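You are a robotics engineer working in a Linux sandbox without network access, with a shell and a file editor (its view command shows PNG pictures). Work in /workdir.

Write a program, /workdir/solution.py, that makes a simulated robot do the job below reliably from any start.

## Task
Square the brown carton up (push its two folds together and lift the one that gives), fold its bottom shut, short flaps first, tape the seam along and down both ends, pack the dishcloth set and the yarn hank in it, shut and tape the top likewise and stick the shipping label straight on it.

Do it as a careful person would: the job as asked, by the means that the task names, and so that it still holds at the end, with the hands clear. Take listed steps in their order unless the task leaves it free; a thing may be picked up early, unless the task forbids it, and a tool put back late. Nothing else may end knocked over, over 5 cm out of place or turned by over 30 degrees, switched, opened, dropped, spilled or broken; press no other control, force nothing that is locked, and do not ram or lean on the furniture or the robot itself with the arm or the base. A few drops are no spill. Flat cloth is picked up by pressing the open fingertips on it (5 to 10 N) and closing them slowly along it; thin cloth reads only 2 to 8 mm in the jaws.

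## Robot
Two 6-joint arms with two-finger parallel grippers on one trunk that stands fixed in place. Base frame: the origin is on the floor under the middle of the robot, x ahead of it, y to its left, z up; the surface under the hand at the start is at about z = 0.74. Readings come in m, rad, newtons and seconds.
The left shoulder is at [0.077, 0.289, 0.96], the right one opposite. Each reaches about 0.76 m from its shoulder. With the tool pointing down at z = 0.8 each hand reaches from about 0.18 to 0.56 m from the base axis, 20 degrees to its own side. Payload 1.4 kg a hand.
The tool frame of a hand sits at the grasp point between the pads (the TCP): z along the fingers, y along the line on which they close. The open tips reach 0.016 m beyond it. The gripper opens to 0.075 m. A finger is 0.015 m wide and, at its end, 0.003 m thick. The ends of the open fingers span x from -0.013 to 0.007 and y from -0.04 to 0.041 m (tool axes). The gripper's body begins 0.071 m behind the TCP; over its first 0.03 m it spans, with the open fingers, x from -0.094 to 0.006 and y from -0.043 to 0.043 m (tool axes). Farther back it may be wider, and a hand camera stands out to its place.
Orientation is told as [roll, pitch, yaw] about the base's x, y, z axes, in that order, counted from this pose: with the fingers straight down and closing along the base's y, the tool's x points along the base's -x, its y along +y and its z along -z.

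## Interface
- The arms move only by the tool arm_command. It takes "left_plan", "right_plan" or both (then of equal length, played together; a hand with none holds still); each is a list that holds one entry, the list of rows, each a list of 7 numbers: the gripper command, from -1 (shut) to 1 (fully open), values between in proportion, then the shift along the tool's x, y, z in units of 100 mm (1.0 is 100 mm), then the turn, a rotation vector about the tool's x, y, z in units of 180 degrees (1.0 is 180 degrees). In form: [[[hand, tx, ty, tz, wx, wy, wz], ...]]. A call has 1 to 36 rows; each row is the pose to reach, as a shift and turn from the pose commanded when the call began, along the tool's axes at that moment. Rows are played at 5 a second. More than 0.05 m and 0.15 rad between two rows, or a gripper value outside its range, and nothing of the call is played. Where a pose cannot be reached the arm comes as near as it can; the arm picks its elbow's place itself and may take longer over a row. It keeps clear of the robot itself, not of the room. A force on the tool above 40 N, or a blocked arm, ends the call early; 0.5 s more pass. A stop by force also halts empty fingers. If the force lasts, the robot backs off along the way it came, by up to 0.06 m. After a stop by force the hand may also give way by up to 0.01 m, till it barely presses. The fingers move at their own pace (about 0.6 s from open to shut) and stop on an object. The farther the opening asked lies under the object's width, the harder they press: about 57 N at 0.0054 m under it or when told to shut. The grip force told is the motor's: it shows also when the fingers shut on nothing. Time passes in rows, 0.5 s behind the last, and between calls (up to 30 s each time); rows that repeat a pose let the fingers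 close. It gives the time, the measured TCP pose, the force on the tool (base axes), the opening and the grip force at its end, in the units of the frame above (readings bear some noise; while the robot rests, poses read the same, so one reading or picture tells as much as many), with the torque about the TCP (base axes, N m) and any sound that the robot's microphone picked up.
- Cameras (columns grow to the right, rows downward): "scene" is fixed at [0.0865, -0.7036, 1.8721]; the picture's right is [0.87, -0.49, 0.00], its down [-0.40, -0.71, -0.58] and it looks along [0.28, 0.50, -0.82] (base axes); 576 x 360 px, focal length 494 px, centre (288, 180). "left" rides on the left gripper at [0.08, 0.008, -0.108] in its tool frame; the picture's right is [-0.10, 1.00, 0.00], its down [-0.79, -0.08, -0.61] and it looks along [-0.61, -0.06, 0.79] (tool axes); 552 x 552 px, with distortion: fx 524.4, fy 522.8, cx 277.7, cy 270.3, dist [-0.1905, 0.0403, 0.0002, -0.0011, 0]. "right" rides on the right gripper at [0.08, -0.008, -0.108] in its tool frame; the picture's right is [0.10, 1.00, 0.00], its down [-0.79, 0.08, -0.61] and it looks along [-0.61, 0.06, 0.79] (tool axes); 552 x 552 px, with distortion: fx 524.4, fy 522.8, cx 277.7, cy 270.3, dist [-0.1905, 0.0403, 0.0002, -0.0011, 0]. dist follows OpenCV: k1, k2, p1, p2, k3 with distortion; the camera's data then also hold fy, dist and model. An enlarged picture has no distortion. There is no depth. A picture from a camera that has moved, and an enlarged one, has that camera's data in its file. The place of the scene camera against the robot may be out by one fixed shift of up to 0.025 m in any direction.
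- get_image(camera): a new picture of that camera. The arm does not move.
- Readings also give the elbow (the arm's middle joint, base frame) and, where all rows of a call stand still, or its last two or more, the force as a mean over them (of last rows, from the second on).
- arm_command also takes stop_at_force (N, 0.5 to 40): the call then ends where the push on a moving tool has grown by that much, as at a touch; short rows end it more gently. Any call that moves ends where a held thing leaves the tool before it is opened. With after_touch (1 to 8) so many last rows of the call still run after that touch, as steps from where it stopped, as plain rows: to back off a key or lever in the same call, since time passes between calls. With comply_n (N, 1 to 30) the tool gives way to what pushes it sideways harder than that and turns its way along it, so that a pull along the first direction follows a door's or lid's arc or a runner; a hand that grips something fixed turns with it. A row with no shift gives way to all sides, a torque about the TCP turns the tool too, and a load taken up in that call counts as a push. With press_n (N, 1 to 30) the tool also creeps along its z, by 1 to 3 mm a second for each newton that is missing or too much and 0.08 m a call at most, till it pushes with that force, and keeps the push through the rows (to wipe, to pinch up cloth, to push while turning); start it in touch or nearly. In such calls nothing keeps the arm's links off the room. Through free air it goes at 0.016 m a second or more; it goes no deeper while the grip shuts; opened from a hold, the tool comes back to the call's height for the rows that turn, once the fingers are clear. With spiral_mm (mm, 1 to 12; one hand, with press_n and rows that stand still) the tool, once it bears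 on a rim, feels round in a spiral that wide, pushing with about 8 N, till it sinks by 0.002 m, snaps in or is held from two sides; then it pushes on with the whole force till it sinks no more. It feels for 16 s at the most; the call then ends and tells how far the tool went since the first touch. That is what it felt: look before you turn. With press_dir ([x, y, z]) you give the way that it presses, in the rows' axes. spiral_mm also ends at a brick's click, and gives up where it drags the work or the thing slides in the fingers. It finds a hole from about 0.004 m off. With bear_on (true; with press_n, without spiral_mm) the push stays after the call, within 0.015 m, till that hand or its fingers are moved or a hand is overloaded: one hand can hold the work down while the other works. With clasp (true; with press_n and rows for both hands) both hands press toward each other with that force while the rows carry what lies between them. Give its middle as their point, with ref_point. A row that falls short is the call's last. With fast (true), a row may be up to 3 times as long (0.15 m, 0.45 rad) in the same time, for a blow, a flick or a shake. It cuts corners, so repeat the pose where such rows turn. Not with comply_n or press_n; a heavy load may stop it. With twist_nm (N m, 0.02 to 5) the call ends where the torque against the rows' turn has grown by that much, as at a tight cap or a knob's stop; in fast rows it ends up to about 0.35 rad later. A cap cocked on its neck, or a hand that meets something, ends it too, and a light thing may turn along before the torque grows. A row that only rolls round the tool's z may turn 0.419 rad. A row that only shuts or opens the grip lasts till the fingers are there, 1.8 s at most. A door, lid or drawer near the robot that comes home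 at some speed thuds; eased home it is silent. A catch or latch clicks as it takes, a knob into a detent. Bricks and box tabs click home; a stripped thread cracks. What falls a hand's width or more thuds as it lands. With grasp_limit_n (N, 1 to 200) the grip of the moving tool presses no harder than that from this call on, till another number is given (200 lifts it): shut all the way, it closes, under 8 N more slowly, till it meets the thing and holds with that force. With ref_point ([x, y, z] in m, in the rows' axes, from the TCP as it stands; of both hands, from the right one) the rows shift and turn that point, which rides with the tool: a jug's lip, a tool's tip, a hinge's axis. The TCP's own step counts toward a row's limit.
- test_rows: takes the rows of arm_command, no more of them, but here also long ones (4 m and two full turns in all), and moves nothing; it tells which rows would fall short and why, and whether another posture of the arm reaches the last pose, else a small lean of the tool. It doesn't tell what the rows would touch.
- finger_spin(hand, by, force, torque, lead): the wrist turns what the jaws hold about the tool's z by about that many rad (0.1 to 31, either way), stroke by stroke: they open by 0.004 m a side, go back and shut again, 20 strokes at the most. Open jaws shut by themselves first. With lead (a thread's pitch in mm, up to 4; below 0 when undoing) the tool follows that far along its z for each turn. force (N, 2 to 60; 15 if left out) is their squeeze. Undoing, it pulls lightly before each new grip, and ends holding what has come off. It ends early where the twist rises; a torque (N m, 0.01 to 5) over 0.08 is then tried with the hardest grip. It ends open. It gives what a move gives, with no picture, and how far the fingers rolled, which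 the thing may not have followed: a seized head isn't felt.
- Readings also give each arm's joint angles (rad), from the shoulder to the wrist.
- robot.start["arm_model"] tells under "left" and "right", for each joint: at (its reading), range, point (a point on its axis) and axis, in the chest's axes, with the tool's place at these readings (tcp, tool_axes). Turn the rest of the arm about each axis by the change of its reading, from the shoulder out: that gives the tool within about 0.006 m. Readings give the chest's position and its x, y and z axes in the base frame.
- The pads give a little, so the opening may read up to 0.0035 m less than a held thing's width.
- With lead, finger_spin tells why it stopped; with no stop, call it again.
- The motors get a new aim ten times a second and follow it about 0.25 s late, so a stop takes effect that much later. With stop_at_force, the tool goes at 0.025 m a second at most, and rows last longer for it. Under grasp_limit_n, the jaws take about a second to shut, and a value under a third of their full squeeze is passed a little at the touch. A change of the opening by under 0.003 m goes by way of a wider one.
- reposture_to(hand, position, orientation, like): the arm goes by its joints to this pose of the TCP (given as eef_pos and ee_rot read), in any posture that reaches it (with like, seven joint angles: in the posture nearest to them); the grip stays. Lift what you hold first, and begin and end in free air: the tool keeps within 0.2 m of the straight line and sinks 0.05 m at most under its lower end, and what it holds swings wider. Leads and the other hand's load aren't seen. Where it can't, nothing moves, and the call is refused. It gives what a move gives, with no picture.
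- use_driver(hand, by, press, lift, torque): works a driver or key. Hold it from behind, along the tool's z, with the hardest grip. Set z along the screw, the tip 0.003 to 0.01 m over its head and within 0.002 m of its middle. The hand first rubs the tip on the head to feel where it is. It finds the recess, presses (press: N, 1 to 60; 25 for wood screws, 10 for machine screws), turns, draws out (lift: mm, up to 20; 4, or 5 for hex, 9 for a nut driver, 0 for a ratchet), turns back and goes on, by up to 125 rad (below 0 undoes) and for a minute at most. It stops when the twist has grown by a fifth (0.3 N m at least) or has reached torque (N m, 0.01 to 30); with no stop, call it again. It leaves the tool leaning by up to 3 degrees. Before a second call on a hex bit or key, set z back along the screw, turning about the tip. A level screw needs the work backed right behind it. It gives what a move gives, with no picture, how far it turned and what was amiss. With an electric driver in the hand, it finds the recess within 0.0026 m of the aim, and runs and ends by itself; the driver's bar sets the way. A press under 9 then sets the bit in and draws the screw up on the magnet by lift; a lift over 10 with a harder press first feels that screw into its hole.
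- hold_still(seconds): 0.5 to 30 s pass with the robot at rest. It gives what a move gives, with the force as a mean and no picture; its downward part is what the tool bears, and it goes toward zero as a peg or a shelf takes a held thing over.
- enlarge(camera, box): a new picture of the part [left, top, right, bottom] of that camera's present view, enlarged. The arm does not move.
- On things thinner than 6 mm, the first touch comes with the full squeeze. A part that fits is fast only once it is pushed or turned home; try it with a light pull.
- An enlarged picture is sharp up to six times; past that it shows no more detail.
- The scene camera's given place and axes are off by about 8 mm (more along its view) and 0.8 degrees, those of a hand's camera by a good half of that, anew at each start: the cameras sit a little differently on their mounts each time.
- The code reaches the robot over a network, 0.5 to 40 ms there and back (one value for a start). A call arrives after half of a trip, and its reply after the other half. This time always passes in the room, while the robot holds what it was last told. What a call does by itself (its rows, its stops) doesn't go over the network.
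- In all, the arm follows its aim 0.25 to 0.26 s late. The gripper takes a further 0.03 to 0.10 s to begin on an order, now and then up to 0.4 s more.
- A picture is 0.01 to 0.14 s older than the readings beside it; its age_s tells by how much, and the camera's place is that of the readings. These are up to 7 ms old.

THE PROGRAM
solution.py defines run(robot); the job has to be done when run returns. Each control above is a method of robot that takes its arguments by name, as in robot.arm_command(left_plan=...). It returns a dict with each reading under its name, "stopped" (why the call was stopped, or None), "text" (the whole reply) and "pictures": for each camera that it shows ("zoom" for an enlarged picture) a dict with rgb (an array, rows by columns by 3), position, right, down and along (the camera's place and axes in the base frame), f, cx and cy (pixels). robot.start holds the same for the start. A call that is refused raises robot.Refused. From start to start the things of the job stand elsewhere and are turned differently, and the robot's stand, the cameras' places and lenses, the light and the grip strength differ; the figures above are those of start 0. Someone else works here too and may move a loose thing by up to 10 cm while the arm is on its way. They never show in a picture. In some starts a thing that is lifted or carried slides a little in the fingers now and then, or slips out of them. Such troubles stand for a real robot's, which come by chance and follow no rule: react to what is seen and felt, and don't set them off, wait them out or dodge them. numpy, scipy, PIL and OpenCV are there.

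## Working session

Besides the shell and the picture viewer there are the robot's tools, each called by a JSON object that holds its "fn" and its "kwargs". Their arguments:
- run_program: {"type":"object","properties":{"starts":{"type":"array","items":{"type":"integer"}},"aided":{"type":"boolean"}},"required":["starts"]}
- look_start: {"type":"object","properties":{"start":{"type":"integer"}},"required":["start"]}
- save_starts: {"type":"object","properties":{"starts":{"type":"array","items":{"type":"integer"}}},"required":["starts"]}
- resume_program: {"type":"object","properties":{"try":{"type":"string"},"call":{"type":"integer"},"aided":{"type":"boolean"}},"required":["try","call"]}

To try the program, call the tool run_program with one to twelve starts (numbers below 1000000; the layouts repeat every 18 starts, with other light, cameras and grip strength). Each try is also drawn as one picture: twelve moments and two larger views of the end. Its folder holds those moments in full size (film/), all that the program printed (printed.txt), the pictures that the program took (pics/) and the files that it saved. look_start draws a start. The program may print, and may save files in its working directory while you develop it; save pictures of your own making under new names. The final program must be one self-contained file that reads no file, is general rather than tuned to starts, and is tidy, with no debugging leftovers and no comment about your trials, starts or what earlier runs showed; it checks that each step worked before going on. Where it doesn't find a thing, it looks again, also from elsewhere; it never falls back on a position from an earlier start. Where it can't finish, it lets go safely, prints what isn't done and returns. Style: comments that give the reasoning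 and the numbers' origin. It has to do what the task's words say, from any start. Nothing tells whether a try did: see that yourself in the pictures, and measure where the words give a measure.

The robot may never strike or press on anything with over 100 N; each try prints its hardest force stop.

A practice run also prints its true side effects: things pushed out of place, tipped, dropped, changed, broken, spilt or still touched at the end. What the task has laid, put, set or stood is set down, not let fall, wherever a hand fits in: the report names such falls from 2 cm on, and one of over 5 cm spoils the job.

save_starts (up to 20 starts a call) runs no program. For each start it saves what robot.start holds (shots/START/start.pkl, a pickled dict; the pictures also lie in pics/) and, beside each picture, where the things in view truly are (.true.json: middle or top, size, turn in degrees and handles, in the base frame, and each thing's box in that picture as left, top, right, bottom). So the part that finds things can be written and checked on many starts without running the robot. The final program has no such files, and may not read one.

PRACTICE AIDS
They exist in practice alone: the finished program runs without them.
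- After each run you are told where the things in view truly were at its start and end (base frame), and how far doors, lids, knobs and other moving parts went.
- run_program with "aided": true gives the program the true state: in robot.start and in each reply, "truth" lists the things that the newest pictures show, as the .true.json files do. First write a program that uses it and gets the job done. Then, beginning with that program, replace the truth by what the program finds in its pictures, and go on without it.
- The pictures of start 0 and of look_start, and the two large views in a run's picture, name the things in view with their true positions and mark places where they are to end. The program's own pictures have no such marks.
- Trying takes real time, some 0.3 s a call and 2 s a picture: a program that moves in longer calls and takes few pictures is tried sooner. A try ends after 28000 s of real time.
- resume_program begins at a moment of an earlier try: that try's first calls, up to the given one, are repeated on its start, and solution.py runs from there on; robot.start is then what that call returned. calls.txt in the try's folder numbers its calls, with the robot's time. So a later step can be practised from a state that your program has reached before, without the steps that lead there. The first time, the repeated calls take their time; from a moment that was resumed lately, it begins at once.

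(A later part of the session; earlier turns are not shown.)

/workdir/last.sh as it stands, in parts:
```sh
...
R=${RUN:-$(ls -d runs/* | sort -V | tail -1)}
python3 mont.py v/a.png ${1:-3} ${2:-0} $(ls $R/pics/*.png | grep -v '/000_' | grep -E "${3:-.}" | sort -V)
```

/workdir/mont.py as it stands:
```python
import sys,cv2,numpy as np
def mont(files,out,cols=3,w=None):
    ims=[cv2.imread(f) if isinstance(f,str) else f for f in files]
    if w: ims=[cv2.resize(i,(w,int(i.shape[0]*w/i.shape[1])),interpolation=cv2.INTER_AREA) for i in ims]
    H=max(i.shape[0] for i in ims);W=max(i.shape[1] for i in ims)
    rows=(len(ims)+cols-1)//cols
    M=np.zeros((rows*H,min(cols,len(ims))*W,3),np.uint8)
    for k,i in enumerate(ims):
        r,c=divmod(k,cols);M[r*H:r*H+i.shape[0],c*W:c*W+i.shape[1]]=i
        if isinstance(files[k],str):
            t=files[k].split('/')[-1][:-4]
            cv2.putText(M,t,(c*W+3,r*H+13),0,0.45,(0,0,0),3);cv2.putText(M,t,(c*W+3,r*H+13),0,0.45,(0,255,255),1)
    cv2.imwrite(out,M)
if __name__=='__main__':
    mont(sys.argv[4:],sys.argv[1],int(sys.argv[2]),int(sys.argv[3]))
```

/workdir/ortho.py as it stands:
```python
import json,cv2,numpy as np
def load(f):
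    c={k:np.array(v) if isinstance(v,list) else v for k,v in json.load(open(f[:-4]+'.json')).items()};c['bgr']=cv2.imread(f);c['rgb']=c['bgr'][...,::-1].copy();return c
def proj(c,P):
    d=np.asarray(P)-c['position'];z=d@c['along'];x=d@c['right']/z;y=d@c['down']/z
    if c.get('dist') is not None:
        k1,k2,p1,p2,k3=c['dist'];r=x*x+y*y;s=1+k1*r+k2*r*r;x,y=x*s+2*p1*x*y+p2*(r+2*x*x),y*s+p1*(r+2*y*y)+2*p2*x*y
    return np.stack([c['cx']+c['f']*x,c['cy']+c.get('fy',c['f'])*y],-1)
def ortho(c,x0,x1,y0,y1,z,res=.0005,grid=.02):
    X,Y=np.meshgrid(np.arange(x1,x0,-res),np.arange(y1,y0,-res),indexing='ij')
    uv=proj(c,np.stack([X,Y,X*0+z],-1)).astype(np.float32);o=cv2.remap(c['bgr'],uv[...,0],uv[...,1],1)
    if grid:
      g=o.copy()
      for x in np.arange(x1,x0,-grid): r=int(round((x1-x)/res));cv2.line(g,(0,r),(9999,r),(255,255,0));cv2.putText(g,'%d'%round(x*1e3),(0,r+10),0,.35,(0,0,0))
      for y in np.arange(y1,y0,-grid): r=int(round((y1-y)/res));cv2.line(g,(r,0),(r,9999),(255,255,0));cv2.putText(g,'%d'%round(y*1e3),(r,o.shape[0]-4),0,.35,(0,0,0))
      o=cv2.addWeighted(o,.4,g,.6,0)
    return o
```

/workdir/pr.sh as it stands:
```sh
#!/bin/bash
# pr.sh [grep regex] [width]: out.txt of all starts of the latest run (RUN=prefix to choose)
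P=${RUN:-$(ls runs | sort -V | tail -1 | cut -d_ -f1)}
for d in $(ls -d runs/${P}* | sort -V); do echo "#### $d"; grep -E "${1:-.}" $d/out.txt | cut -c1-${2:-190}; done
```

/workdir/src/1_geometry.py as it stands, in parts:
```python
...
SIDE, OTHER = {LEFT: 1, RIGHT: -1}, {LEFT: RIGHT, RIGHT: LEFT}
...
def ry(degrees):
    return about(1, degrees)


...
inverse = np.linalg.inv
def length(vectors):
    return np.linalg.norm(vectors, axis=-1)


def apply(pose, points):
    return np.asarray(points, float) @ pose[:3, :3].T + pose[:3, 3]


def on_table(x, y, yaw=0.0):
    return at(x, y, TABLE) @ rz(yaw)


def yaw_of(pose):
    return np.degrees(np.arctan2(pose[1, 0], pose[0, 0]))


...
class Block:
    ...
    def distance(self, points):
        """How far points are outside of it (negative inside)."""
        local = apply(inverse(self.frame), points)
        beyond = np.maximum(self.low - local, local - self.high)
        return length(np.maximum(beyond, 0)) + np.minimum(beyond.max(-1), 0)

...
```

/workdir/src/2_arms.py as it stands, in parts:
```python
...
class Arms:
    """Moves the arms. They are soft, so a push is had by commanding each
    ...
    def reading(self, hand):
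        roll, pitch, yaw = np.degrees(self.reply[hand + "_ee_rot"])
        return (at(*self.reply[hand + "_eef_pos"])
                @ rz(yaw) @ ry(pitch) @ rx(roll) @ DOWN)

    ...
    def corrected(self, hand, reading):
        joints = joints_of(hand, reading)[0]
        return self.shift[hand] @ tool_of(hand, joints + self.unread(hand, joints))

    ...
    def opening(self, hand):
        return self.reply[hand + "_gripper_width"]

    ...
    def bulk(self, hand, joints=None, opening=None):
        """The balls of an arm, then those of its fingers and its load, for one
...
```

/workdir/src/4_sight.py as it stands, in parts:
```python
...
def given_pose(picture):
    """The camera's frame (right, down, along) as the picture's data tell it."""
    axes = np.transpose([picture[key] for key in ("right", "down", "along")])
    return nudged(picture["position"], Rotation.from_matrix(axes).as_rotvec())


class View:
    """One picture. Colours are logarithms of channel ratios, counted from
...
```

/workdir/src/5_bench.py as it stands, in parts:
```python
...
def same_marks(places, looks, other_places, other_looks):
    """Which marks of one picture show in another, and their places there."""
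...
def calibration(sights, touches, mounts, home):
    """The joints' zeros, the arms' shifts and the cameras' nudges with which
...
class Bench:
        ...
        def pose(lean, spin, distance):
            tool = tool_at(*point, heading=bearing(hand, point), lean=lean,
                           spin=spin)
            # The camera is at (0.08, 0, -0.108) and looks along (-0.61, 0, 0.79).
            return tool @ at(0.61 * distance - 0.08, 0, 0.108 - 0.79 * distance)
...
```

View /workdir/v/a.png

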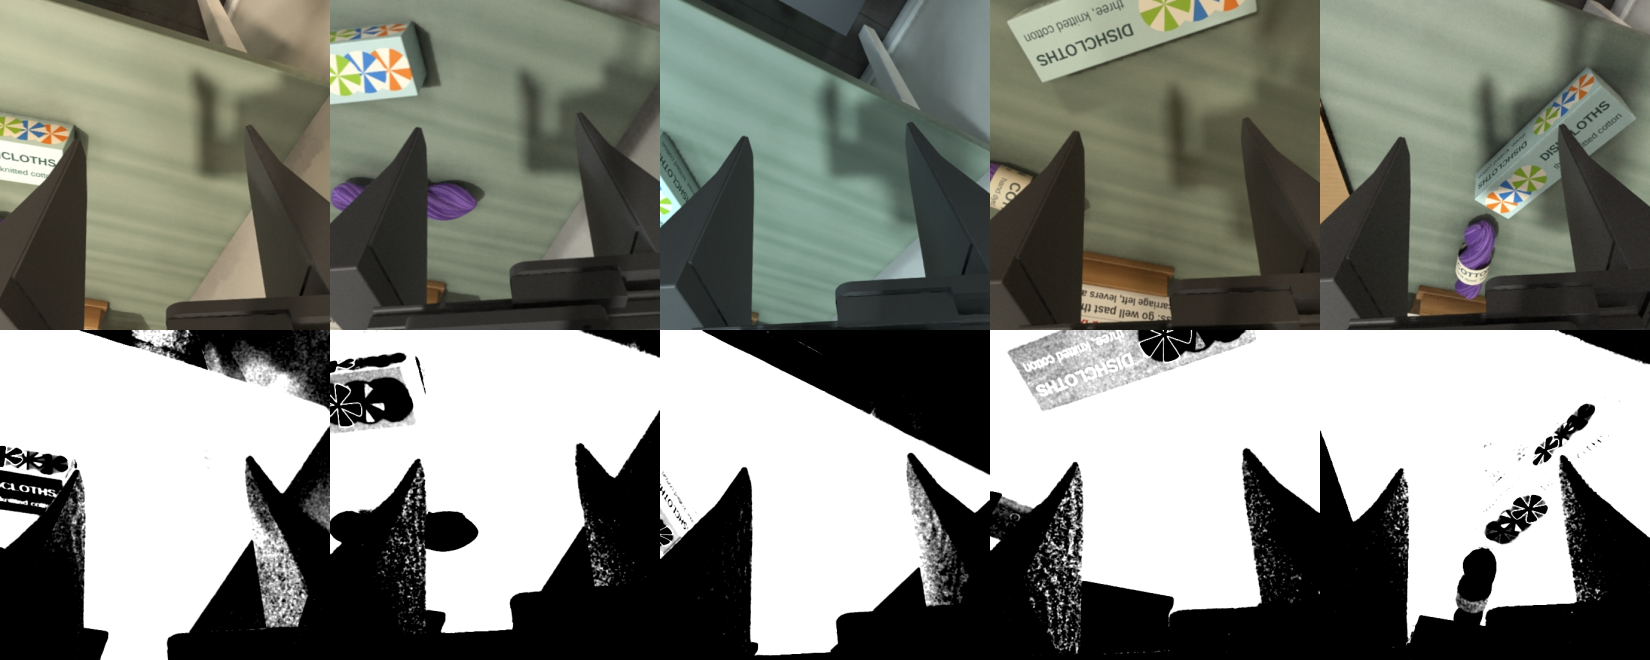

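```bash
cd /workdir && sed -n '1,200p' runs/063_start11/out.txt | grep -vE ' choose |find|^\[[0-9]+\] sq' | cut -c1-200 | sed -E 's/(>_run:415)+//; s/attempt:2010>//' | head -42; python3 - <<'EOF'
from lib import *
L=pickle.load(open('runs/063_start11/log.pkl','rb'))
for n,name,w,r in L:
    if 84<=n<=99 and 'left_joint angles' in r: 
        q=np.array(r['left_joint angles']);print(n,name,w[-30:],r['left_eef_pos'],q)
EOF
```

```text
[7] edge 0.2 leaflet (0.641, 0.042, 21.8) walls -0.64 0.73
[89] marks [1045, 68, 27, 43, 46, 46, 84, 58, 99, 48, 47, 79, 67, 86, 42, 47, 36, 71, 68, 39, 96]
[89] cal [150.   5.  12.  65. -35.   1.] [ -13.  146. -231.  272.  -28.   97.] [ 81.   6. -14.] [   9. -103.   27.] [-8.  1.  9.] [-4. 63. 10.] [-247.   16.  152.]
[89] WARN reach >plan:2068>survey:1214>locate:1139>stand_back:1117>park:574>travel:560 right [-0.39 -0.32  1.61  1.63  1.55  0.68] -0.0967
[91] WARN reach >plan:2068>survey:1214>locate:1139>stand_back:1117>park:574>travel:560 left [ 0.83 -0.31  1.05  1.61  1.7   0.34] -0.0754
[92] !! 8>survey:1214>locate:1139>stand_back:1117>park:574>travel:560>_run:406 left hand out of reach row 30 (row 30: joint 4 at its end (1 is at the shoulder); short by 0.031 m and 0.087 rad)
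[93] !! 1214>locate:1139>stand_back:1117>park:574>travel:560>_run:406 left hand out of reach row 1 (row 1: joint 4 at its end (1 is at the shoulder); short by 0.028 m and 0.07 rad)
[94] !! te:1139>stand_back:1117>park:574>travel:560>_run:406 left hand out of reach row 1 (row 1: joint 4 at its end (1 is at the shoulder); short by 0.022 m and 0.052 rad)
[95] !! tand_back:1117>park:574>travel:560>_run:406 left hand out of reach row 1 (row 1: joint 4 at its end (1 is at the shoulder); short by 0.018 m and 0.052 rad)
[96] !! :1117>park:574>travel:560>_run:406 left hand out of reach row 1 (row 1: joint 4 at its end (1 is at the shoulder); short by 0.035 m and 0.087 rad)
[97] !! k:574>travel:560>_run:406 left hand out of reach row 1 (row 1: joint 4 at its end (1 is at the shoulder); short by 0.03 m and 0.087 rad)
[98] !! vel:560>_run:406 left hand out of reach row 1 (row 1: joint 4 at its end (1 is at the shoulder); short by 0.024 m and 0.07 rad)
[98] SETBACK plan:2068>survey:1214>locate:1139>stand_back:1117>park:574>travel:560 the robot is in its own way T wall - b[-,-,-,-] t[-,-,-,-]
[100] WARN reach attempt:2016>let_go:2024>back_off:428 left [1.22 0.05 0.88 1.6  2.38 1.03] -0.0613
[107] edge 0.22 leaflet (0.649, 0.002, 21.8) walls -0.72 0.62
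[127] WARN reach attempt:2019>plan:2068>survey:1212>_calibrate:1272 left [1.15 0.33 1.53 1.62 2.34 0.98] -0.0865
[192] marks [1190, 35, 0, 36, 39, 26, 40, 37, 48, 25, 57, 38, 23, 34, 68, 0, 39, 38, 40, 0, 68]
[192] cal [ 11.  -2. -13.  16. -15.  30.] [-188.  -80.  204. -215.  -27. -110.] [-11. -22.   9.] [-20.  86.  -1.] [ 3. -1. -7.] [ -1. -65. -11.] [134. -48. -89.]
[212] edge 0.229 leaflet (0.694, -0.039, -11.3) walls -0.77 0.66
[212] spots (0.42, -0.02, -2.7) (0.4, 0.05, 3.5) (0.415, 0.055, 0.0)
[212] gauge (-6-86j) -10.0924 res [ 1. -7.j  2. -8.j -5. -1.j  1. +5.j  1.+11.j]
[213] == STEP 1 laying the flat carton ready t 391.2 cpu 29
[216] reach dishcloth set [-0.001  0.001 -0.   ]
[217] take dishcloth set 0.0542 (0.524, 0.265, -151.0) ('T', [0.523, 0.269, 0.765], 28.9, 0, '')
[219] inhand dishcloth set 0.0542 [-1. -1. 25.] 
[219] shift dishcloth set (0.524, 0.265, -151.0) (0.46, 0.4, 180.0) 0.149
[221] inhand dishcloth set 0.0542 [ 1. -0. 25.] 
[228] confirm 0.65 seen 0.45
[228] carton (0.409, 0.047, -4.0) [] iou 0.689 T mid(.396,-0.032,.746,-3.1) wall 2 b[0,0,0,0] t[0,0,-,0]
[236] == STEP 2 squaring the carton up t 436.2 cpu 33
[240] confirm 0.78 seen 0.62
[240] carton (0.427, 0.059, 1.8) [] iou 0.793 T wall 2 b[0,0,0,0] t[0,-,0,0]
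[241] table [-0.002  0.113 -0.001] [-0.003 -0.292  0.008]
[256] carton (0.448, 0.218, -9.0) [12.577] iou 0.919 T mid(.437,.157,.746,-6.3) wall 2 b[0,0,0,0] t[0,0,0,0]
[261] reach dishcloth set [-0.     0.     0.021]
[265] reach dishcloth set [-0.001  0.002  0.   ]
[266] take dishcloth set 0.0542 (0.458, 0.399, 180.0) ('T', [0.457, 0.402, 0.765], -1.1, 0, '')
[268] inhand dishcloth set 0.0542 [-2. -1. 27.] 
[268] shift dishcloth set (0.458, 0.399, 180.0) (0.43, 0.55, -150.0) 0.1664
[270] inhand dishcloth set 0.0542 [-1. -3. 27.] 
[276] confirm 0.80 seen 0.66
[276] carton (0.45, 0.215, -7.2) [] iou 0.816 T wall 2 b[0,-,0,0] t[0,0,0,0]
84 arm_command _touch:1249>lower:420>_run:406 [0.2363, 0.1685, 1.2765] [ 0.599 -0.45   0.     1.175  1.302  1.571  0.213]
85 arm_command _touch:1249>lower:420>_run:406 [0.2363, 0.1685, 1.2765] [ 0.599 -0.45   0.     1.175  1.302  1.571  0.213]
86 arm_command _touch:1249>lower:420>_run:406 [0.2363, 0.1685, 1.2765] [ 0.599 -0.45   0.     1.175  1.302  1.571  0.213]
87 arm_command _touch:1249>lower:420>_run:406 [0.2363, 0.1685, 1.2765] [ 0.599 -0.45   0.     1.175  1.302  1.571  0.213]
88 arm_command rate:1275>_touch:1252>_run:406 [0.2363, 0.1685, 1.2765] [ 0.599 -0.45   0.     1.175  1.302  1.571  0.213]
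89 arm_command brate:1276>travel:560>_run:406 [0.2362, 0.1685, 1.2766] [ 0.599 -0.45   0.     1.175  1.302  1.571  0.213]
90 arm_command 7>park:574>travel:560>_run:406 [0.2362, 0.1686, 1.2766] [ 0.599 -0.45   0.     1.173  1.302  1.571  0.213]
92 arm_command 7>park:574>travel:560>_run:406 [0.32, 0.0122, 1.2559] [1.094 0.302 0.    0.529 1.531 2.423 1.105]
93 arm_command 4>travel:560>_run:415>_run:406 [0.3148, 0.0227, 1.2558] [1.096 0.255 0.    0.592 1.531 2.424 1.103]
94 arm_command 560>_run:415>_run:415>_run:406 [0.3097, 0.0324, 1.2543] [1.096 0.216 0.    0.637 1.539 2.424 1.1  ]
95 arm_command 415>_run:415>_run:415>_run:406 [0.3057, 0.042, 1.2526] [1.094 0.171 0.    0.702 1.529 2.424 1.079]
96 arm_command 415>_run:415>_run:415>_run:406 [0.3018, 0.0527, 1.2508] [1.091 0.131 0.    0.754 1.531 2.424 1.072]
97 arm_command 415>_run:415>_run:415>_run:406 [0.2987, 0.0639, 1.2483] [1.082 0.091 0.    0.805 1.529 2.421 1.051]
98 arm_command 415>_run:415>_run:415>_run:406 [0.2939, 0.0758, 1.2466] [1.077 0.044 0.    0.859 1.529 2.419 1.035]
99 arm_command _go:2024>back_off:428>_run:406 [0.2939, 0.0758, 1.2465] [1.077 0.044 0.    0.86  1.529 2.419 1.035]
```

```bash
cd /workdir && cat > /tmp/c1.py <<'EOF'
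import sys;sys.path.insert(0,'/workdir')
from lib import *
import lib
_ls=lib.least_squares;R={}
def ls(f,x,**k):
    r=_ls(f,x,**k);R['r']=r;return r
lib.least_squares=ls
def loadcal(d):
    sights,sheet,mounts,touches,home=pickle.load(open(d+'/cal.pkl','rb'))
    sights=[(c,p,m,apply(inverse(p)@sheet,pl)) for c,p,m,pl in sights if len(m)]
    return sights,touches,mounts,home
if __name__=='__main__':
  for d in sys.argv[1:]:
    s=loadcal(d);z,sh,a=calibration(*s);r=R['r'];n=len(r.x);f=r.fun
    marks=np.concatenate([x[2] for x in s[0]]);shot=np.repeat(np.arange(len(s[0])),[len(x[2]) for x in s[0]]);k=np.bincount(marks)[marks]>3;e=length(f[:-n-8].reshape(-1,3))
    print(d[5:],'cost %.0f prior %.0f'%(r.cost,.5*(r.x**2).sum()),'marks',len(np.unique(marks[k])),'rms',' '.join('%.0f'%(10*np.sqrt((e[shot[k]==i]**2).mean())) for i in range(len(s[0]))),'gaps',f[-n-8:-n].round(1),'max x %.1f@%d'%(abs(r.x).max(),abs(r.x).argmax()))
EOF
python3 /tmp/c1.py runs/063* runs/062_start[2-8]
```

```text
063_start1 cost 491 prior 31 marks 310 rms 3 7 6 7 6 5 6 6 6 5 6 6 5 5 6 6 6 5 5 6 6 gaps [-1.9 -0.2 -0.7  1.8  1.1 -0.1  0.4  1.6] max x 2.9@5
063_start10 cost 408 prior 35 marks 243 rms 4 5 6 6 4 4 5 4 5 6 6 6 7 6 8 7 6 7 8 7 5 gaps [ 2.   0.5 -0.4  0.4 -2.3 -0.3  0.4  0.7] max x 3.0@5
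063_start11 cost 2002 prior 1199 marks 91 rms 5 10 12 13 4 12 14 12 13 10 16 22 15 20 31 24 14 17 gaps [-4.8 -1.3 -4.6  2.   4.9  1.3  5.  -4.1] max x 17.5@25
063_start12 cost 528 prior 39 marks 292 rms 4 5 7 6 7 8 6 6 5 9 6 6 6 6 5 6 4 5 5 6 5 gaps [ 7.8  0.5 -1.  -1.2 -7.4 -0.4  1.  -0.6] max x 2.2@67
063_start13 cost 496 prior 34 marks 288 rms 3 6 7 7 6 8 7 6 6 6 7 7 5 5 7 6 6 5 7 7 5 gaps [ 1.5 -0.1 -0.7  0.7 -1.9  0.3  0.3  0.9] max x 2.4@58
063_start14 cost 694 prior 59 marks 306 rms 4 7 10 8 10 6 7 6 6 8 6 7 7 8 7 7 8 7 7 7 6 gaps [ 0.6 -0.1  0.6  0.6 -0.8 -0.4 -0.6  0.2] max x 3.3@41
063_start15 cost 640 prior 88 marks 246 rms 4 5 7 6 5 5 6 6 5 6 9 6 7 7 7 8 7 5 6 5 7 gaps [-9.3  0.4 -1.9 -1.7 10.4 -0.4  2.3 -2.8] max x 3.9@5
063_start16 cost 511 prior 36 marks 282 rms 4 6 4 7 6 5 6 5 7 8 6 5 9 5 8 10 8 6 8 10 6 gaps [-1.  -0.5  0.7  1.1  0.7 -0.  -0.6  0.3] max x 2.4@3
063_start17 cost 449 prior 23 marks 265 rms 4 6 6 6 6 7 5 5 5 8 6 7 5 5 6 8 5 6 7 6 7 gaps [ 0.5  0.3  0.2  0.9 -0.9 -0.4 -0.   1.1] max x 1.7@58
063_start9 cost 569 prior 27 marks 308 rms 4 7 7 7 7 8 7 8 6 6 6 6 8 6 6 5 7 6 6 6 8 gaps [-0.5 -0.2  0.4  0.5  0.4 -0.  -0.5  0.1] max x 2.5@20
062_start2 cost 510 prior 70 marks 235 rms 4 7 13 8 5 7 7 9 6 6 10 7 6 6 5 9 8 6 7 6 6 gaps [ 0.3 -0.3  0.1  0.8 -0.5 -0.1 -0.2  0.3] max x 3.9@5
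062_start3 cost 512 prior 53 marks 306 rms 3 7 7 7 6 5 6 6 6 6 6 6 7 8 6 6 8 6 7 8 6 gaps [ 3.  -0.2 -0.3  0.7 -3.2  0.3  0.4  0.5] max x 3.9@124
062_start4 cost 323 prior 21 marks 227 rms 3 6 6 5 5 6 5 5 5 5 9 5 5 6 7 5 5 6 5 4 6 gaps [ 0.4 -0.  -0.5  0.4 -0.6 -0.1  0.6  0.7] max x 1.5@58
062_start5 cost 489 prior 21 marks 284 rms 4 6 6 6 5 7 6 7 6 7 6 6 6 8 5 5 5 6 6 7 5 gaps [-0.5  0.2 -1.5  0.4  0.4 -0.3  1.6  0.2] max x 1.8@9
062_start6 cost 533 prior 35 marks 326 rms 3 5 5 6 7 5 6 7 4 5 7 6 7 5 7 7 6 6 5 6 7 gaps [ 0.4  0.3 -0.5  0.5 -0.6 -0.1  0.6  0.3] max x 3.0@26
062_start7 cost 495 prior 21 marks 302 rms 3 6 6 5 6 6 5 5 6 6 7 6 6 6 6 7 6 6 7 6 6 gaps [ 1.1 -0.  -1.   0.3 -1.1  0.3  1.1 -0.1] max x 1.6@95
062_start8 cost 5192 prior 737 marks 384 rms 3 8 10 8 15 13 8 8 12 8 9 9 7 8 7 6 8 7 11 8 8 gaps [ 59.5   1.8   0.4 -12.9 -54.6  -1.9  -0.8  -9.9] max x 16.0@55
```

```bash
cd /workdir && python3 - <<'EOF'
from lib import *
for s in (12,15,11,17):
  L=pickle.load(open(f'runs/063_start{s}/log.pkl','rb'));print('start',s, [l for l in open(f'runs/063_start{s}/out.txt') if 'choose _touch' in l][:2])
  out={}
  for n,name,w,r in L:
    if '_touch' in w and 'lower' in w and n<95:
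        h='left' if r['left_eef_pos'][2]<r['right_eef_pos'][2] else 'right'
        out.setdefault(h,[np.round(r[h+'_eef_pos'][:2],3)]).append('%.0f/%.0f'%(1000*(r[h+'_eef_pos'][2]-.74),r[h+'_force'][2]))
  for h in out: print('  ',h,*out[h])
EOF
```

```text
start 12 ['[40] WARN choose _touch:1245 l [-0.08, 10.0] spare -0.18 gap -0.016 not yet seen 0.0s\n', '[78] WARN choose _touch:1245 r [-0.14, 10.0] spare -0.13 gap -0.016 not yet seen 0.0s\n']
   left [0.51  0.011] 53/1 50/1
   right [ 0.522 -0.04 ] 46/-0 39/-1 32/0 28/2 28/3
start 15 ['[41] WARN choose _touch:1245 l [-0.08, 5.0] spare 0.36 gap -0.015 not yet seen 0.0s\n', '[81] WARN choose _touch:1245 r [-0.2, 5.0] spare -0.13 gap -0.015 not yet seen 0.0s\n']
   left [0.455 0.073] 49/1 41/0 33/0 29/2 29/6
   right [ 0.498 -0.035] 61/1
start 11 ['[42] WARN choose _touch:1245 l [-0.08, 5.0] spare 0.51 gap -0.015 not yet seen 0.0s\n', '[81] WARN choose _touch:1245 r [-0.08, 5.0] spare 0.29 gap -0.015 not yet seen 0.0s\n']
   left [0.379 0.039] 48/2 40/1 33/2 32/6
   right [0.376 0.038] 50/1 41/1 34/1 30/3
start 17 ['[41] WARN choose _touch:1245 l [-0.08, 5.0] spare -0.08 gap -0.015 not yet seen 0.0s\n', '[80] WARN choose _touch:1245 r [-0.2, 5.0] spare -0.01 gap -0.015 not yet seen 0.0s\n']
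   left [0.487 0.039] 50/0 39/1 36/1 31/6
   right [ 0.502 -0.079] 51/0 42/1 34/1 27/1 27/4
```

```bash
cd /workdir && RUN=063 ./pr.sh 'marks' | grep marks | cut -c1-110; ls runs/063_start11/pics | head -30 | tr '\n' ' '; rm -f v/a.png; python3 mont.py v/a.png 2 700 runs/063_start11/dbg_007_table.jpg runs/063_start14/dbg_007_table.jpg; grep -n "def load" -A12 ortho.py
```

```text
[91] marks [1073, 90, 163, 108, 117, 111, 118, 115, 112, 137, 166, 180, 184, 123, 174, 213, 113, 147, 170, 155
[88] marks [1121, 113, 101, 137, 104, 52, 156, 74, 94, 169, 118, 127, 189, 199, 176, 173, 164, 180, 75, 134, 9
[92] marks [912, 119, 96, 112, 134, 146, 128, 142, 129, 107, 90, 85, 94, 89, 142, 123, 41, 102, 111, 153, 130]
[89] marks [1045, 68, 27, 43, 46, 46, 84, 58, 99, 48, 47, 79, 67, 86, 42, 47, 36, 71, 68, 39, 96]
[192] marks [1190, 35, 0, 36, 39, 26, 40, 37, 48, 25, 57, 38, 23, 34, 68, 0, 39, 38, 40, 0, 68]
[89] marks [994, 119, 130, 90, 81, 145, 69, 97, 123, 88, 84, 136, 145, 188, 171, 114, 107, 84, 136, 208, 160]
[92] marks [1017, 109, 60, 110, 104, 37, 163, 107, 110, 104, 55, 99, 152, 125, 158, 155, 170, 155, 191, 142, 1
[87] marks [1063, 152, 79, 108, 143, 67, 135, 143, 97, 139, 147, 114, 180, 102, 99, 125, 162, 115, 108, 169, 1
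[87] marks [914, 137, 109, 67, 138, 137, 128, 121, 90, 129, 180, 119, 108, 108, 87, 105, 121, 92, 108, 109, 11
[87] marks [1007, 158, 111, 96, 145, 144, 179, 125, 139, 213, 102, 92, 100, 80, 65, 58, 130, 90, 81, 73, 89]
[90] marks [1016, 140, 103, 98, 120, 83, 139, 98, 123, 115, 114, 135, 130, 114, 106, 81, 120, 80, 178, 124, 16
000_left.json 000_left.png 000_right.json 000_right.png 000_scene.json 000_scene.png 003_zoom.json 003_zoom.png 009_scene.json 009_scene.png 011_zoom.json 011_zoom.png 012_zoom.json 012_zoom.png 013_zoom.json 013_zoom.png 014_zoom.json 014_zoom.png 018_left.json 018_left.png 022_left.json 022_left.png 026_left.json 026_left.png 030_left.json 030_left.png 034_left.json 034_left.png 038_left.json 038_left.png 2:def load(f):
3-    c={k:np.array(v) if isinstance(v,list) else v for k,v in json.load(open(f[:-4]+'.json')).items()};c['bgr']=cv2.imread(f);c['rgb']=c['bgr'][...,::-1].copy();return c
4-def proj(c,P):
5-    d=np.asarray(P)-c['position'];z=d@c['along'];x=d@c['right']/z;y=d@c['down']/z
6-    if c.get('dist') is not None:
7-        k1,k2,p1,p2,k3=c['dist'];r=x*x+y*y;s=1+k1*r+k2*r*r;x,y=x*s+2*p1*x*y+p2*(r+2*x*x),y*s+p1*(r+2*y*y)+2*p2*x*y
8-    return np.stack([c['cx']+c['f']*x,c['cy']+c.get('fy',c['f'])*y],-1)
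9-def ortho(c,x0,x1,y0,y1,z,res=.0005,grid=.02):
10-    X,Y=np.meshgrid(np.arange(x1,x0,-res),np.arange(y1,y0,-res),indexing='ij')
11-    uv=proj(c,np.stack([X,Y,X*0+z],-1)).astype(np.float32);o=cv2.remap(c['bgr'],uv[...,0],uv[...,1],1)
12-    if grid:
13-      g=o.copy()
14-      for x in np.arange(x1,x0,-grid): r=int(round((x1-x)/res));cv2.line(g,(0,r),(9999,r),(255,255,0));cv2.putText(g,'%d'%round(x*1e3),(0,r+10),0,.35,(0,0,0))[ WARN:0@0.013] global loadsave.cpp:275 findDecoder imread_('runs/063_start14/dbg_007_table.jpg'): can't open/read file: check file path/integrity
Traceback (most recent call last):
  File "/workdir/mont.py", line 15, in <module>
    mont(sys.argv[4:],sys.argv[1],int(sys.argv[2]),int(sys.argv[3]))
    ~~~~^^^^^^^^^^^^^^^^^^^^^^^^^^^^^^^^^^^^^^^^^^^^^^^^^^^^^^^^^^^^
  File "/workdir/mont.py", line 4, in mont
    if w: ims=[cv2.resize(i,(w,int(i.shape[0]*w/i.shape[1])),interpolation=cv2.INTER_AREA) for i in ims]
                                   ^^^^^^^
AttributeError: 'NoneType' object has no attribute 'shape'
```

View /workdir/v/a.png

```text
The path /workdir/v/a.png does not exist. Please provide a valid path.
```

```bash
cd /workdir && P=runs/063_start11/pics; python3 mont.py v/a.png 4 400 $P/009_scene.png $P/011_zoom.png $P/013_zoom.png $P/014_zoom.png $P/018_left.png $P/022_left.png $(ls $P/*right.png | sed -n '2,3p')
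```

```text
(no output)
```

View /workdir/v/a.png

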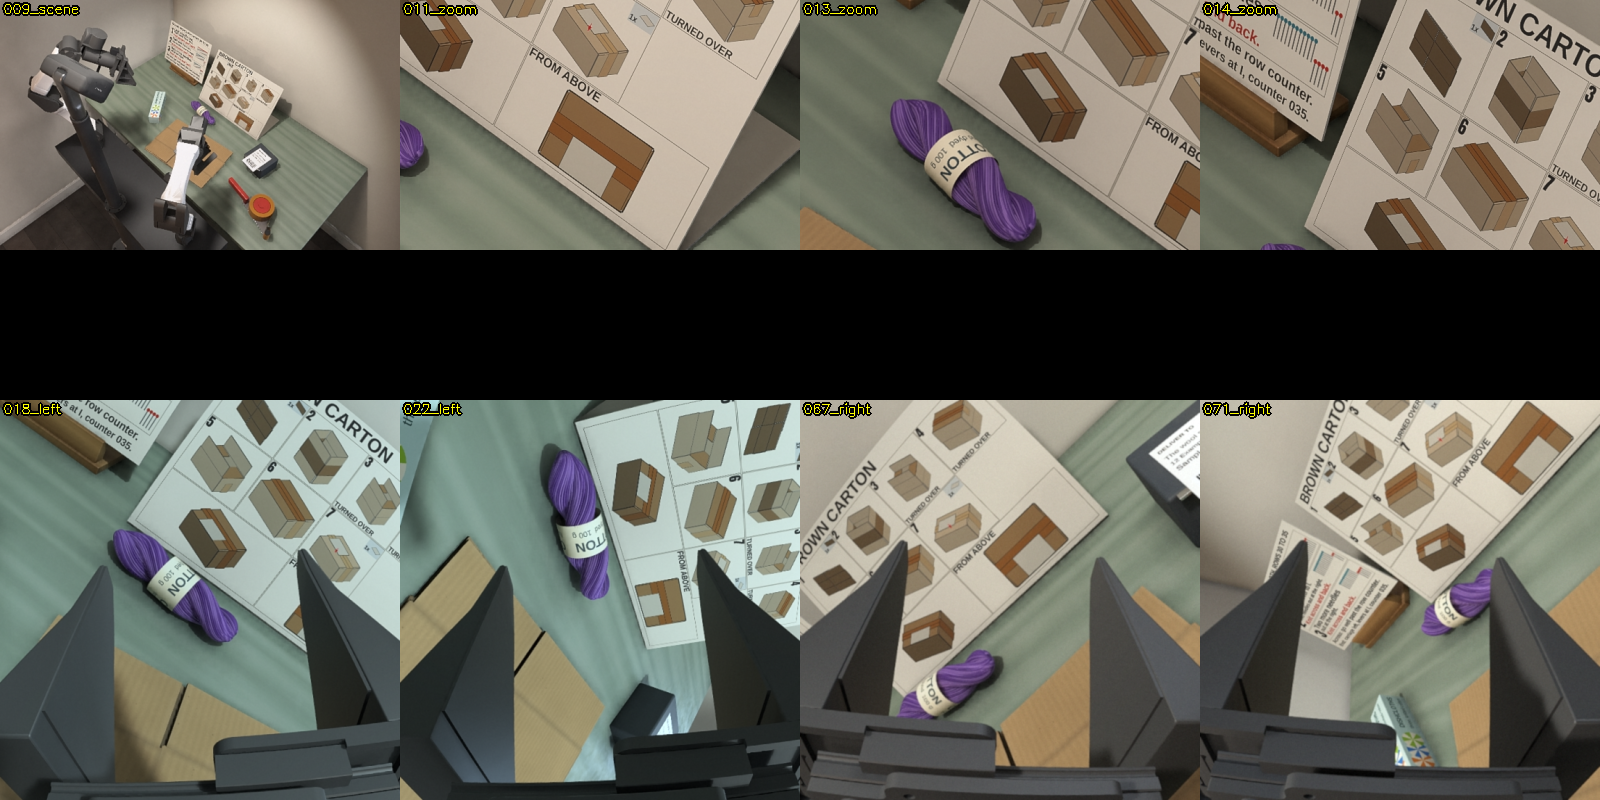

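```bash
cd /workdir && cat > /tmp/c2.py <<'EOF'
import sys;sys.path.insert(0,'/tmp');sys.path.insert(0,'/workdir')
from c1 import *
d='runs/063_start11';_,_,mounts,touches2,home=pickle.load(open(d+'/cal.pkl','rb'))
L=pickle.load(open(d+'/log.pkl','rb'))
class Rb: start=L[0][3]
arms=Arms(Rb)
touches={}
for n,name,w,r in L:
    if 'lower' in w and n<95:
        h='left' if r['left_eef_pos'][2]<r['right_eef_pos'][2] else 'right';arms.reply=r;touches[h]=arms.pose(h)
fs=sorted(glob.glob(d+'/pics/*.png'));fs=[f for f in fs if 11<=int(os.path.basename(f)[:3])][:24]
for sheet in (on_table(.641,.042,21.8)@ry(29),on_table(.68,.042,0)@ry(29)):
    places,looks=map(np.vstack,zip(*[View(load(f),given_pose(load(f)),None).marks(sheet) for f in fs[:4]]))
    sights=[('scene',mounts['scene'],np.arange(len(places)),places)]
    for f in fs[4:]:
        h=f.split('_')[-1][:-4];p=load(f);pose=arms.corrected(h,given_pose(p)@inverse(mounts[h]))@mounts[h]
        sights.append((h,pose,*same_marks(places,looks,*View(p,pose,np.array([0,.1,5])).marks(sheet))))
    print([len(s[2]) for s in sights])
    sights=[(c,p,m,apply(inverse(p)@sheet,pl)) for c,p,m,pl in sights if len(m)]
    pickle.dump((sights,touches,mounts,home),open('/tmp/cal11_%d.pkl'%round(yaw_of(sheet)),'wb'))
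    z,sh,a=calibration(sights,touches,mounts,home);r=R['r'];n=len(r.x);f=r.fun
    marks=np.concatenate([x[2] for x in sights]);shot=np.repeat(np.arange(len(sights)),[len(x[2]) for x in sights]);k=np.bincount(marks)[marks]>3;e=length(f[:-n-8].reshape(-1,3))
    print('cost %.0f prior %.0f'%(r.cost,.5*(r.x**2).sum()),r.nfev,'marks',len(np.unique(marks[k])),'rms',' '.join('%.0f'%(10*np.sqrt((e[shot[k]==i]**2).mean())) for i in range(len(sights))),'gaps',f[-n-8:-n].round(1),'max e',np.sort(e)[-5:]);print(r.x.reshape(-1,6).round(1).tolist()[:6])
EOF
python3 /tmp/c2.py 2>&1 | grep -v Warn; ls runs/063_start11/pics/*scene.png
```

```text
[1044, 77, 30, 45, 41, 42, 64, 57, 105, 57, 46, 74, 77, 80, 24, 44, 37, 55, 71, 57, 118]
cost 321 prior 83 5 marks 154 rms 3 7 8 8 7 6 5 9 7 7 9 4 6 7 11 7 7 5 6 4 7 gaps [ 0.3 -0.4  1.1  0.7 -0.5 -0.2 -1.3  0.5] max e [2.473 2.573 2.958 3.345 3.423]
[[-0.9, 0.9, 0.0, 1.7, -1.1, 1.0], [-0.8, -0.2, 0.9, 1.6, -0.5, -0.6], [0.7, 0.4, 0.1, 0.7, 0.2, 0.1], [-0.4, -0.3, -1.1, 0.7, 1.0, 0.4], [-0.4, 0.4, -1.4, -0.0, 0.6, 0.0], [0.6, 0.0, 1.1, 0.2, -0.1, 0.8]]
[920, 115, 77, 85, 66, 120, 122, 91, 143, 80, 77, 97, 86, 102, 43, 60, 64, 84, 114, 69, 153]
cost 475 prior 97 5 marks 220 rms 2 7 6 10 7 5 5 8 9 5 6 6 6 7 8 7 6 6 7 6 7 gaps [ 0.2 -0.4  1.   0.6 -0.5 -0.2 -1.2  0.6] max e [2.725 2.822 3.111 3.134 3.184]
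[[-1.0, 0.9, 0.1, 1.6, -1.2, 1.0], [-1.0, 0.0, 0.7, 1.6, -0.6, -0.7], [0.7, 0.3, 0.1, 0.6, 0.3, 0.1], [-0.3, -0.3, -1.1, 0.7, 1.0, 0.2], [-0.2, 0.4, -1.7, -0.0, 0.5, -0.2], [0.7, -0.6, 0.9, -0.4, -0.2, 0.8]]
runs/063_start11/pics/000_scene.png
runs/063_start11/pics/009_scene.png
runs/063_start11/pics/130_scene.png
runs/063_start11/pics/246_scene.png
```

```bash
cd /workdir && sed -n '/STEP 7/,$p' runs/063_start13/out.txt | sed -E 's/(>_run:415)+//; s/attempt:2010>//' | cut -c1-210 | head -32; grep -E 'spots|cal |gauge' runs/063_start1[347]/out.txt | cut -c1-220; sed -n '/STEP 7/,$p' runs/063_start14/out.txt | sed -E 's/(>_run:415)+//; s/attempt:2010>//' | cut -c1-210 | sed -n '5,10p'; RUN=063 ./pr.sh 'clamp' | cut -c1-14 | tr '\n' ' '
```

```text
[265] == STEP 7 taping the bottom t 545.4 cpu 43
[267] confirm 0.97 seen 0.87
[268] hold [-0.     0.069  0.037] T mid(.438,-0.019,.866,55.2) fw[.395,-0.081,.866]-35 t90 wall 90 b[88,88,55,57] t[0,0,1,0]
[269] hold [0.001 0.068 0.013] T mid(.438,-0.019,.866,55.2) fw[.394,-0.081,.866]-35 t90 wall 90 b[90,90,90,90] t[0,0,2,0]
[270] hold [0.    0.067 0.01 ] T mid(.438,-0.018,.866,55.5) fw[.395,-0.081,.866]-35 t90 wall 90 b[90,90,90,90] t[0,0,1,1]
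[270]  choose _best_way:1357 r [0.0, (0.036, 0.0, -0.0)] spare 0.28 gap 0.023 carton 0.0s
[272] find tape gun hand (0.537, -0.244, -98.5) ('T', [0.54, -0.235, 0.769], -98.9, 0, '')
[273] reach tape gun [-0.     0.001  0.001]
[274] take tape gun 0.0219 (0.537, -0.244, -98.5) ('T', [0.538, -0.235, 0.769], -97.9, 0, '')
[275] inhand tape gun 0.0219 [85. 18. 28.] [-8.  0. 28.] 
[278] inhand tape gun 0.0218 [86. 16. 30.] [-8. -3. 32.] 
[280] roll (-0.1255, -0.062, 0, 5, 0) [-0.003 -0.126 -0.065] [ 0.77 -7.07 -2.8 ]
[281] !! tape:2142>lay:1901>roll:1892>_run:406 heard rip, rip
[282] roll (-0.1015, 0.018000000000000002, 0, 0, 0) [-0.005 -0.098  0.013] [ 1.81  -2.519 -3.7  ]
[283] !! tape:2142>lay:1903>roll:1892>_run:406 heard rip, rip
[284] roll (-0.04, 0.012, 0, 0, -8) [ 0.    -0.054  0.009] [ 1.504 -2.242  3.2  ]
[288] !! tape:2142>lay:1907>roll:1892>_run:406 heard rip, rip, rip, rip, rip
[289] !! tape:2142>lay:1907>roll:1892>_run:406 heard rip
[290] roll (0.0785, 0.012, 52, 0, -8) [-0.003  0.074  0.013] [-1.247 -0.475  4.2  ]
[291] !! tape:2142>lay:1908>roll:1892>_run:406 heard rip
[292] roll (0.1255, -0.024, 52, 0, 0) [-0.002  0.128 -0.027] [-0.61  -0.168 -2.8  ]
[293] !! tape:2142>lay:1910>roll:1892>_run:406 heard rip
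[294] roll (0.1255, -0.062, 52, -5, -1) [-0.009  0.116 -0.06 ] [ 0.376  4.106 -3.   ]
[295] !! tape:2142>lay:1912>roll:1892>_run:406 heard snap
[296] roll (0.1295, -0.062, 30, -4, 0) [ 0.001  0.123 -0.057] [-0.651  4.38  -4.6  ]
[298] roll (0.1505, 0.03, 48, 0, 0) [-0.001  0.15   0.029] [-1.801 -0.726 -6.4  ]
[300]  choose put_gun_back:1851 r [0.0] spare 0.30 gap 0.024 carton 0.0s
[301] !! tape:2143>put_gun_back:1853>travel:560>_run:406 right hand out of reac row 1 (row 1: the arm would meet the other arm; short by 0.035 m and 0.07 rad)
[302] !! tape:2143>put_gun_back:1853>travel:560>_run:406 right hand out of reac row 1 (row 1: the arm would meet the other arm; short by 0.031 m and 0.07 rad)
[303] !! 2010>tape:2143>put_gun_back:1853>travel:560>_run:406 right hand out of reac row 1 (row 1: the arm would meet the other arm; short by 0.033 m and 0.07 rad)
[304] !! :2143>put_gun_back:1853>travel:560>_run:406 right hand out of reac row 1 (row 1: the arm would meet the other arm; short by 0.032 m and 0.07 rad)
[305] !! _gun_back:1853>travel:560>_run:406 right hand out of reac row 1 (row 1: the arm would meet the other arm; short by 0.03 m and 0.07 rad)
runs/063_start13/out.txt:[92] cal [-13.   6.  -7. -79. -49.  12.] [ 15.   5.  -0.   7.  41. -35.] [-19.   6.   6.] [2. 6. 7.] [-2.  4.  2.] [ 2. -2.  1.] [-13. -10.  14.]
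runs/063_start13/out.txt:[108] spots (0.44, -0.02, -2.6) (0.42, 0.05, 3.5) (0.445, 0.115, 0.0)
runs/063_start13/out.txt:[108] gauge (-3+2j) 0.0642 res [-0.+4.j -1.-2.j  2.+4.j -2.-6.j  1.+1.j]
runs/063_start14/out.txt:[87] cal [ -1.   8.  11.  35. -44. -57.] [-3.  9.  5. 37. -3. -5.] [12.  3.  5.] [6. 3. 3.] [ 2.  1. -3.] [  1.  -1. -10.] [15. -3.  5.]
runs/063_start14/out.txt:[103] spots (0.39, -0.02, -2.9) (0.395, 0.05, 3.5) (0.385, 0.085, 0.0)
runs/063_start14/out.txt:[103] gauge (-5+3j) -0.1865 res [-1.-1.j  2.-1.j -1.+2.j  0.-1.j -0.+1.j]
runs/063_start17/out.txt:[90] cal [ -8.   8.   3.  27. -18.   6.] [ 3.  5. -0.  2. -8. -1.] [8. 1. 6.] [-0. -1.  7.] [-2.  2. -1.] [-1.  3. -3.] [10. 10. -6.]
runs/063_start17/out.txt:[103] spots (0.4, 0.02, 2.9) (0.395, 0.05, 3.5) (0.37, 0.13, 0.0)
runs/063_start17/out.txt:[103] gauge (-4+1j) 0.1176 res [-1.+3.j  1.+2.j -1.-4.j -1.-1.j  2.+0.j]
[243] hold [-0.004  0.069  0.007] T mid(.392,-0.022,.866,51.5) fw[.345,-0.082,.866]-38 t90 wall 90 b[90,90,90,89] t[1,0,1,1]
[243]  choose _best_way:1357 r [0.333, (0.036, 0.0, -4.0)] spare 0.26 gap 0.008 robot 0.0s
[244] !! 010>tape:2141>take_gun:1839>take:1385>line_up:1371>travel:560>_run:406 right hand out of reac row 26 (row 26: the arm would meet the robot's body; short by 0.006 m and 0.035 rad)
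[245] find tape gun hand (0.218, -0.277, -75.7) ('T', [0.217, -0.269, 0.769], -76.2, 0, '')
[246] !! tape:2141>take_gun:1839>take:1387>_run:406 right hand out of reac row 1 (row 1: the arm would meet the robot's body; short by 0.007 m and 0.017 rad)
[247] !! tape:2141>take_gun:1839>take:1387>_run:406 right hand out of reac row 1 (row 1: the arm would meet the robot's body; short by 0.015 m and 0.035 rad)
#### runs/063_ #### runs/063_ [215] clamp 0. [227] clamp 0. [277] clamp 0. [333] clamp 0. [347] clamp 0. [361] clamp 0. #### runs/063_ [194] clamp 0. [246] clamp 0. [301] clamp 0. [314] clamp 0. [327] clamp 0. [417] clamp 0. [472] clamp 0. #### runs/063_ #### runs/063_ #### runs/063_ [206] clamp 0. [258] clamp 0. #### runs/063_ [179] clamp 0. [231] clamp 0. #### runs/063_ #### runs/063_ [178] clamp 0. [228] clamp 0. [283] clamp 0. [297] clamp 0. [310] clamp 0. [401] clamp 0. [456] clamp 0. #### runs/063_ [178] clamp 0. [230] clamp 0. [286] clamp 0. [300] clamp 0. [312] clamp 0. [403] clamp 0. [459] clamp 0. [471] clamp 0. [483] clamp 0. 
```

```bash
cd /workdir && RUN=063 ./pr.sh 'clamp' | awk '/####/{printf "\n%s ",$2} /clamp/{printf "%s ",$3}'; echo; python3 - <<'EOF'
from lib import *
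import re
for d in sorted(glob.glob('runs/06[23]*')):
  L=pickle.load(open(d+'/log.pkl','rb'))
  class Rb: start=L[0][3]
  a=Arms(Rb);last=-99
  for n,name,w,r in L:
    for k,v in r.items():
        if 'out of reach' in k and 'meet' in str(v) and n-last>3:
            last=n;h=k.split()[0];a.reply=r
            for g in SIDE: a.aim[g]=a.reading(g);a.jaws[g]=a.opening(g)
            B=a.bulk(h);O=a.bulk(OTHER[h])
            if 'other arm' in v:
                D=length(B[:,None,:3]-O[None,:,:3])-B[:,None,3]-O[None,:,3];i,j=np.unravel_index(D.argmin(),D.shape);print(d[5:],n,h,'arm gap %.3f'%D.min(),i,j,B[i],O[j])
            else:
                D=a.room['robot'][0].distance(B[:,:3])-B[:,3];i=D.argmin();print(d[5:],n,h,'body gap %.3f'%D.min(),i,B[i],'tcp',r[h+'_eef_pos'],r[h+'_ee_rot'],a.jaws[h])
EOF
```

```text
runs/063_start1 
runs/063_start9 0.2294 0.2331 0.2383 0.2384 0.2334 0.2297 
runs/063_start10 0.2398 0.2385 0.2369 0.2395 0.2322 0.2389 0.2374 
runs/063_start11 
runs/063_start12 
runs/063_start13 0.2302 0.2369 
runs/063_start14 0.2302 0.2426 
runs/063_start15 
runs/063_start16 0.2341 0.2367 0.2443 0.2323 0.2298 0.2364 0.2446 
runs/063_start17 0.2314 0.2444 0.2434 0.2329 0.2293 0.2514 0.2575 0.2536 0.2497 
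062_start2 81 right arm gap 0.000 10 34 [0.367 0.13  1.05  0.04 ] [0.348 0.169 1.059 0.004]
062_start2 87 right arm gap 0.004 10 34 [0.367 0.132 1.036 0.04 ] [0.348 0.169 1.059 0.004]
062_start2 107 left body gap 0.073 23 [0.222 0.345 0.895 0.004] tcp [0.2219, 0.3051, 0.907] [0.003, -0.094, 0.106] 0.0744
062_start2 139 left body gap 0.021 22 [0.186 0.215 0.858 0.02 ] tcp [0.2847, 0.1628, 0.7811] [-0.026, -0.337, -0.462] 0.0
062_start2 150 left body gap 0.023 22 [0.188 0.219 0.849 0.02 ] tcp [0.2863, 0.1664, 0.7717] [-0.026, -0.333, -0.463] 0.0
062_start6 354 left body gap 0.006 38 [ 0.162 -0.066  0.902  0.011] tcp [0.2086, -0.0586, 0.8508] [-0.011, -0.086, -1.418] 0.075
062_start6 377 left body gap 0.009 38 [ 0.165 -0.062  0.901  0.011] tcp [0.2118, -0.0532, 0.8508] [0.005, -0.058, -1.423] 0.075
062_start8 42 left arm gap 0.016 8 33 [ 0.407 -0.028  1.19   0.04 ] [ 0.353 -0.068  1.169  0.014]
063_start13 301 right arm gap 0.025 23 2 [0.214 0.16  1.099 0.004] [0.218 0.233 1.105 0.045]
063_start13 305 right arm gap 0.024 23 2 [0.214 0.16  1.099 0.004] [0.219 0.233 1.105 0.045]
063_start13 313 right arm gap 0.027 23 2 [0.217 0.158 1.098 0.004] [0.222 0.234 1.102 0.045]
063_start13 317 right arm gap 0.027 23 2 [0.217 0.158 1.099 0.004] [0.222 0.234 1.102 0.045]
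063_start14 244 right body gap 0.014 33 [ 0.173 -0.212  0.883  0.014] tcp [0.2322, -0.2996, 0.8335] [-0.059, 0.204, 1.696] 0.0549
063_start14 248 right body gap 0.012 33 [ 0.171 -0.217  0.881  0.014] tcp [0.2317, -0.3031, 0.8321] [-0.054, 0.216, 1.719] 0.0549
063_start14 252 right body gap 0.012 33 [ 0.171 -0.217  0.881  0.014] tcp [0.2316, -0.3032, 0.8321] [-0.054, 0.216, 1.719] 0.0549
063_start14 265 right body gap 0.014 33 [ 0.173 -0.221  0.881  0.014] tcp [0.2357, -0.3068, 0.833] [-0.059, 0.216, 1.736] 0.0549
063_start14 269 right body gap 0.013 33 [ 0.172 -0.222  0.878  0.014] tcp [0.2333, -0.3082, 0.8301] [-0.054, 0.217, 1.725] 0.0549
063_start14 273 right body gap 0.013 33 [ 0.172 -0.222  0.879  0.014] tcp [0.2331, -0.3083, 0.8301] [-0.052, 0.216, 1.724] 0.0549
063_start14 286 right body gap 0.014 33 [ 0.173 -0.222  0.88   0.014] tcp [0.2349, -0.3074, 0.8315] [-0.059, 0.211, 1.728] 0.0549
063_start14 290 right body gap 0.014 33 [ 0.173 -0.222  0.88   0.014] tcp [0.2342, -0.3078, 0.8312] [-0.054, 0.213, 1.73] 0.0549
063_start14 294 right body gap 0.014 33 [ 0.173 -0.222  0.88   0.014] tcp [0.2341, -0.3079, 0.8311] [-0.054, 0.213, 1.73] 0.0549
```

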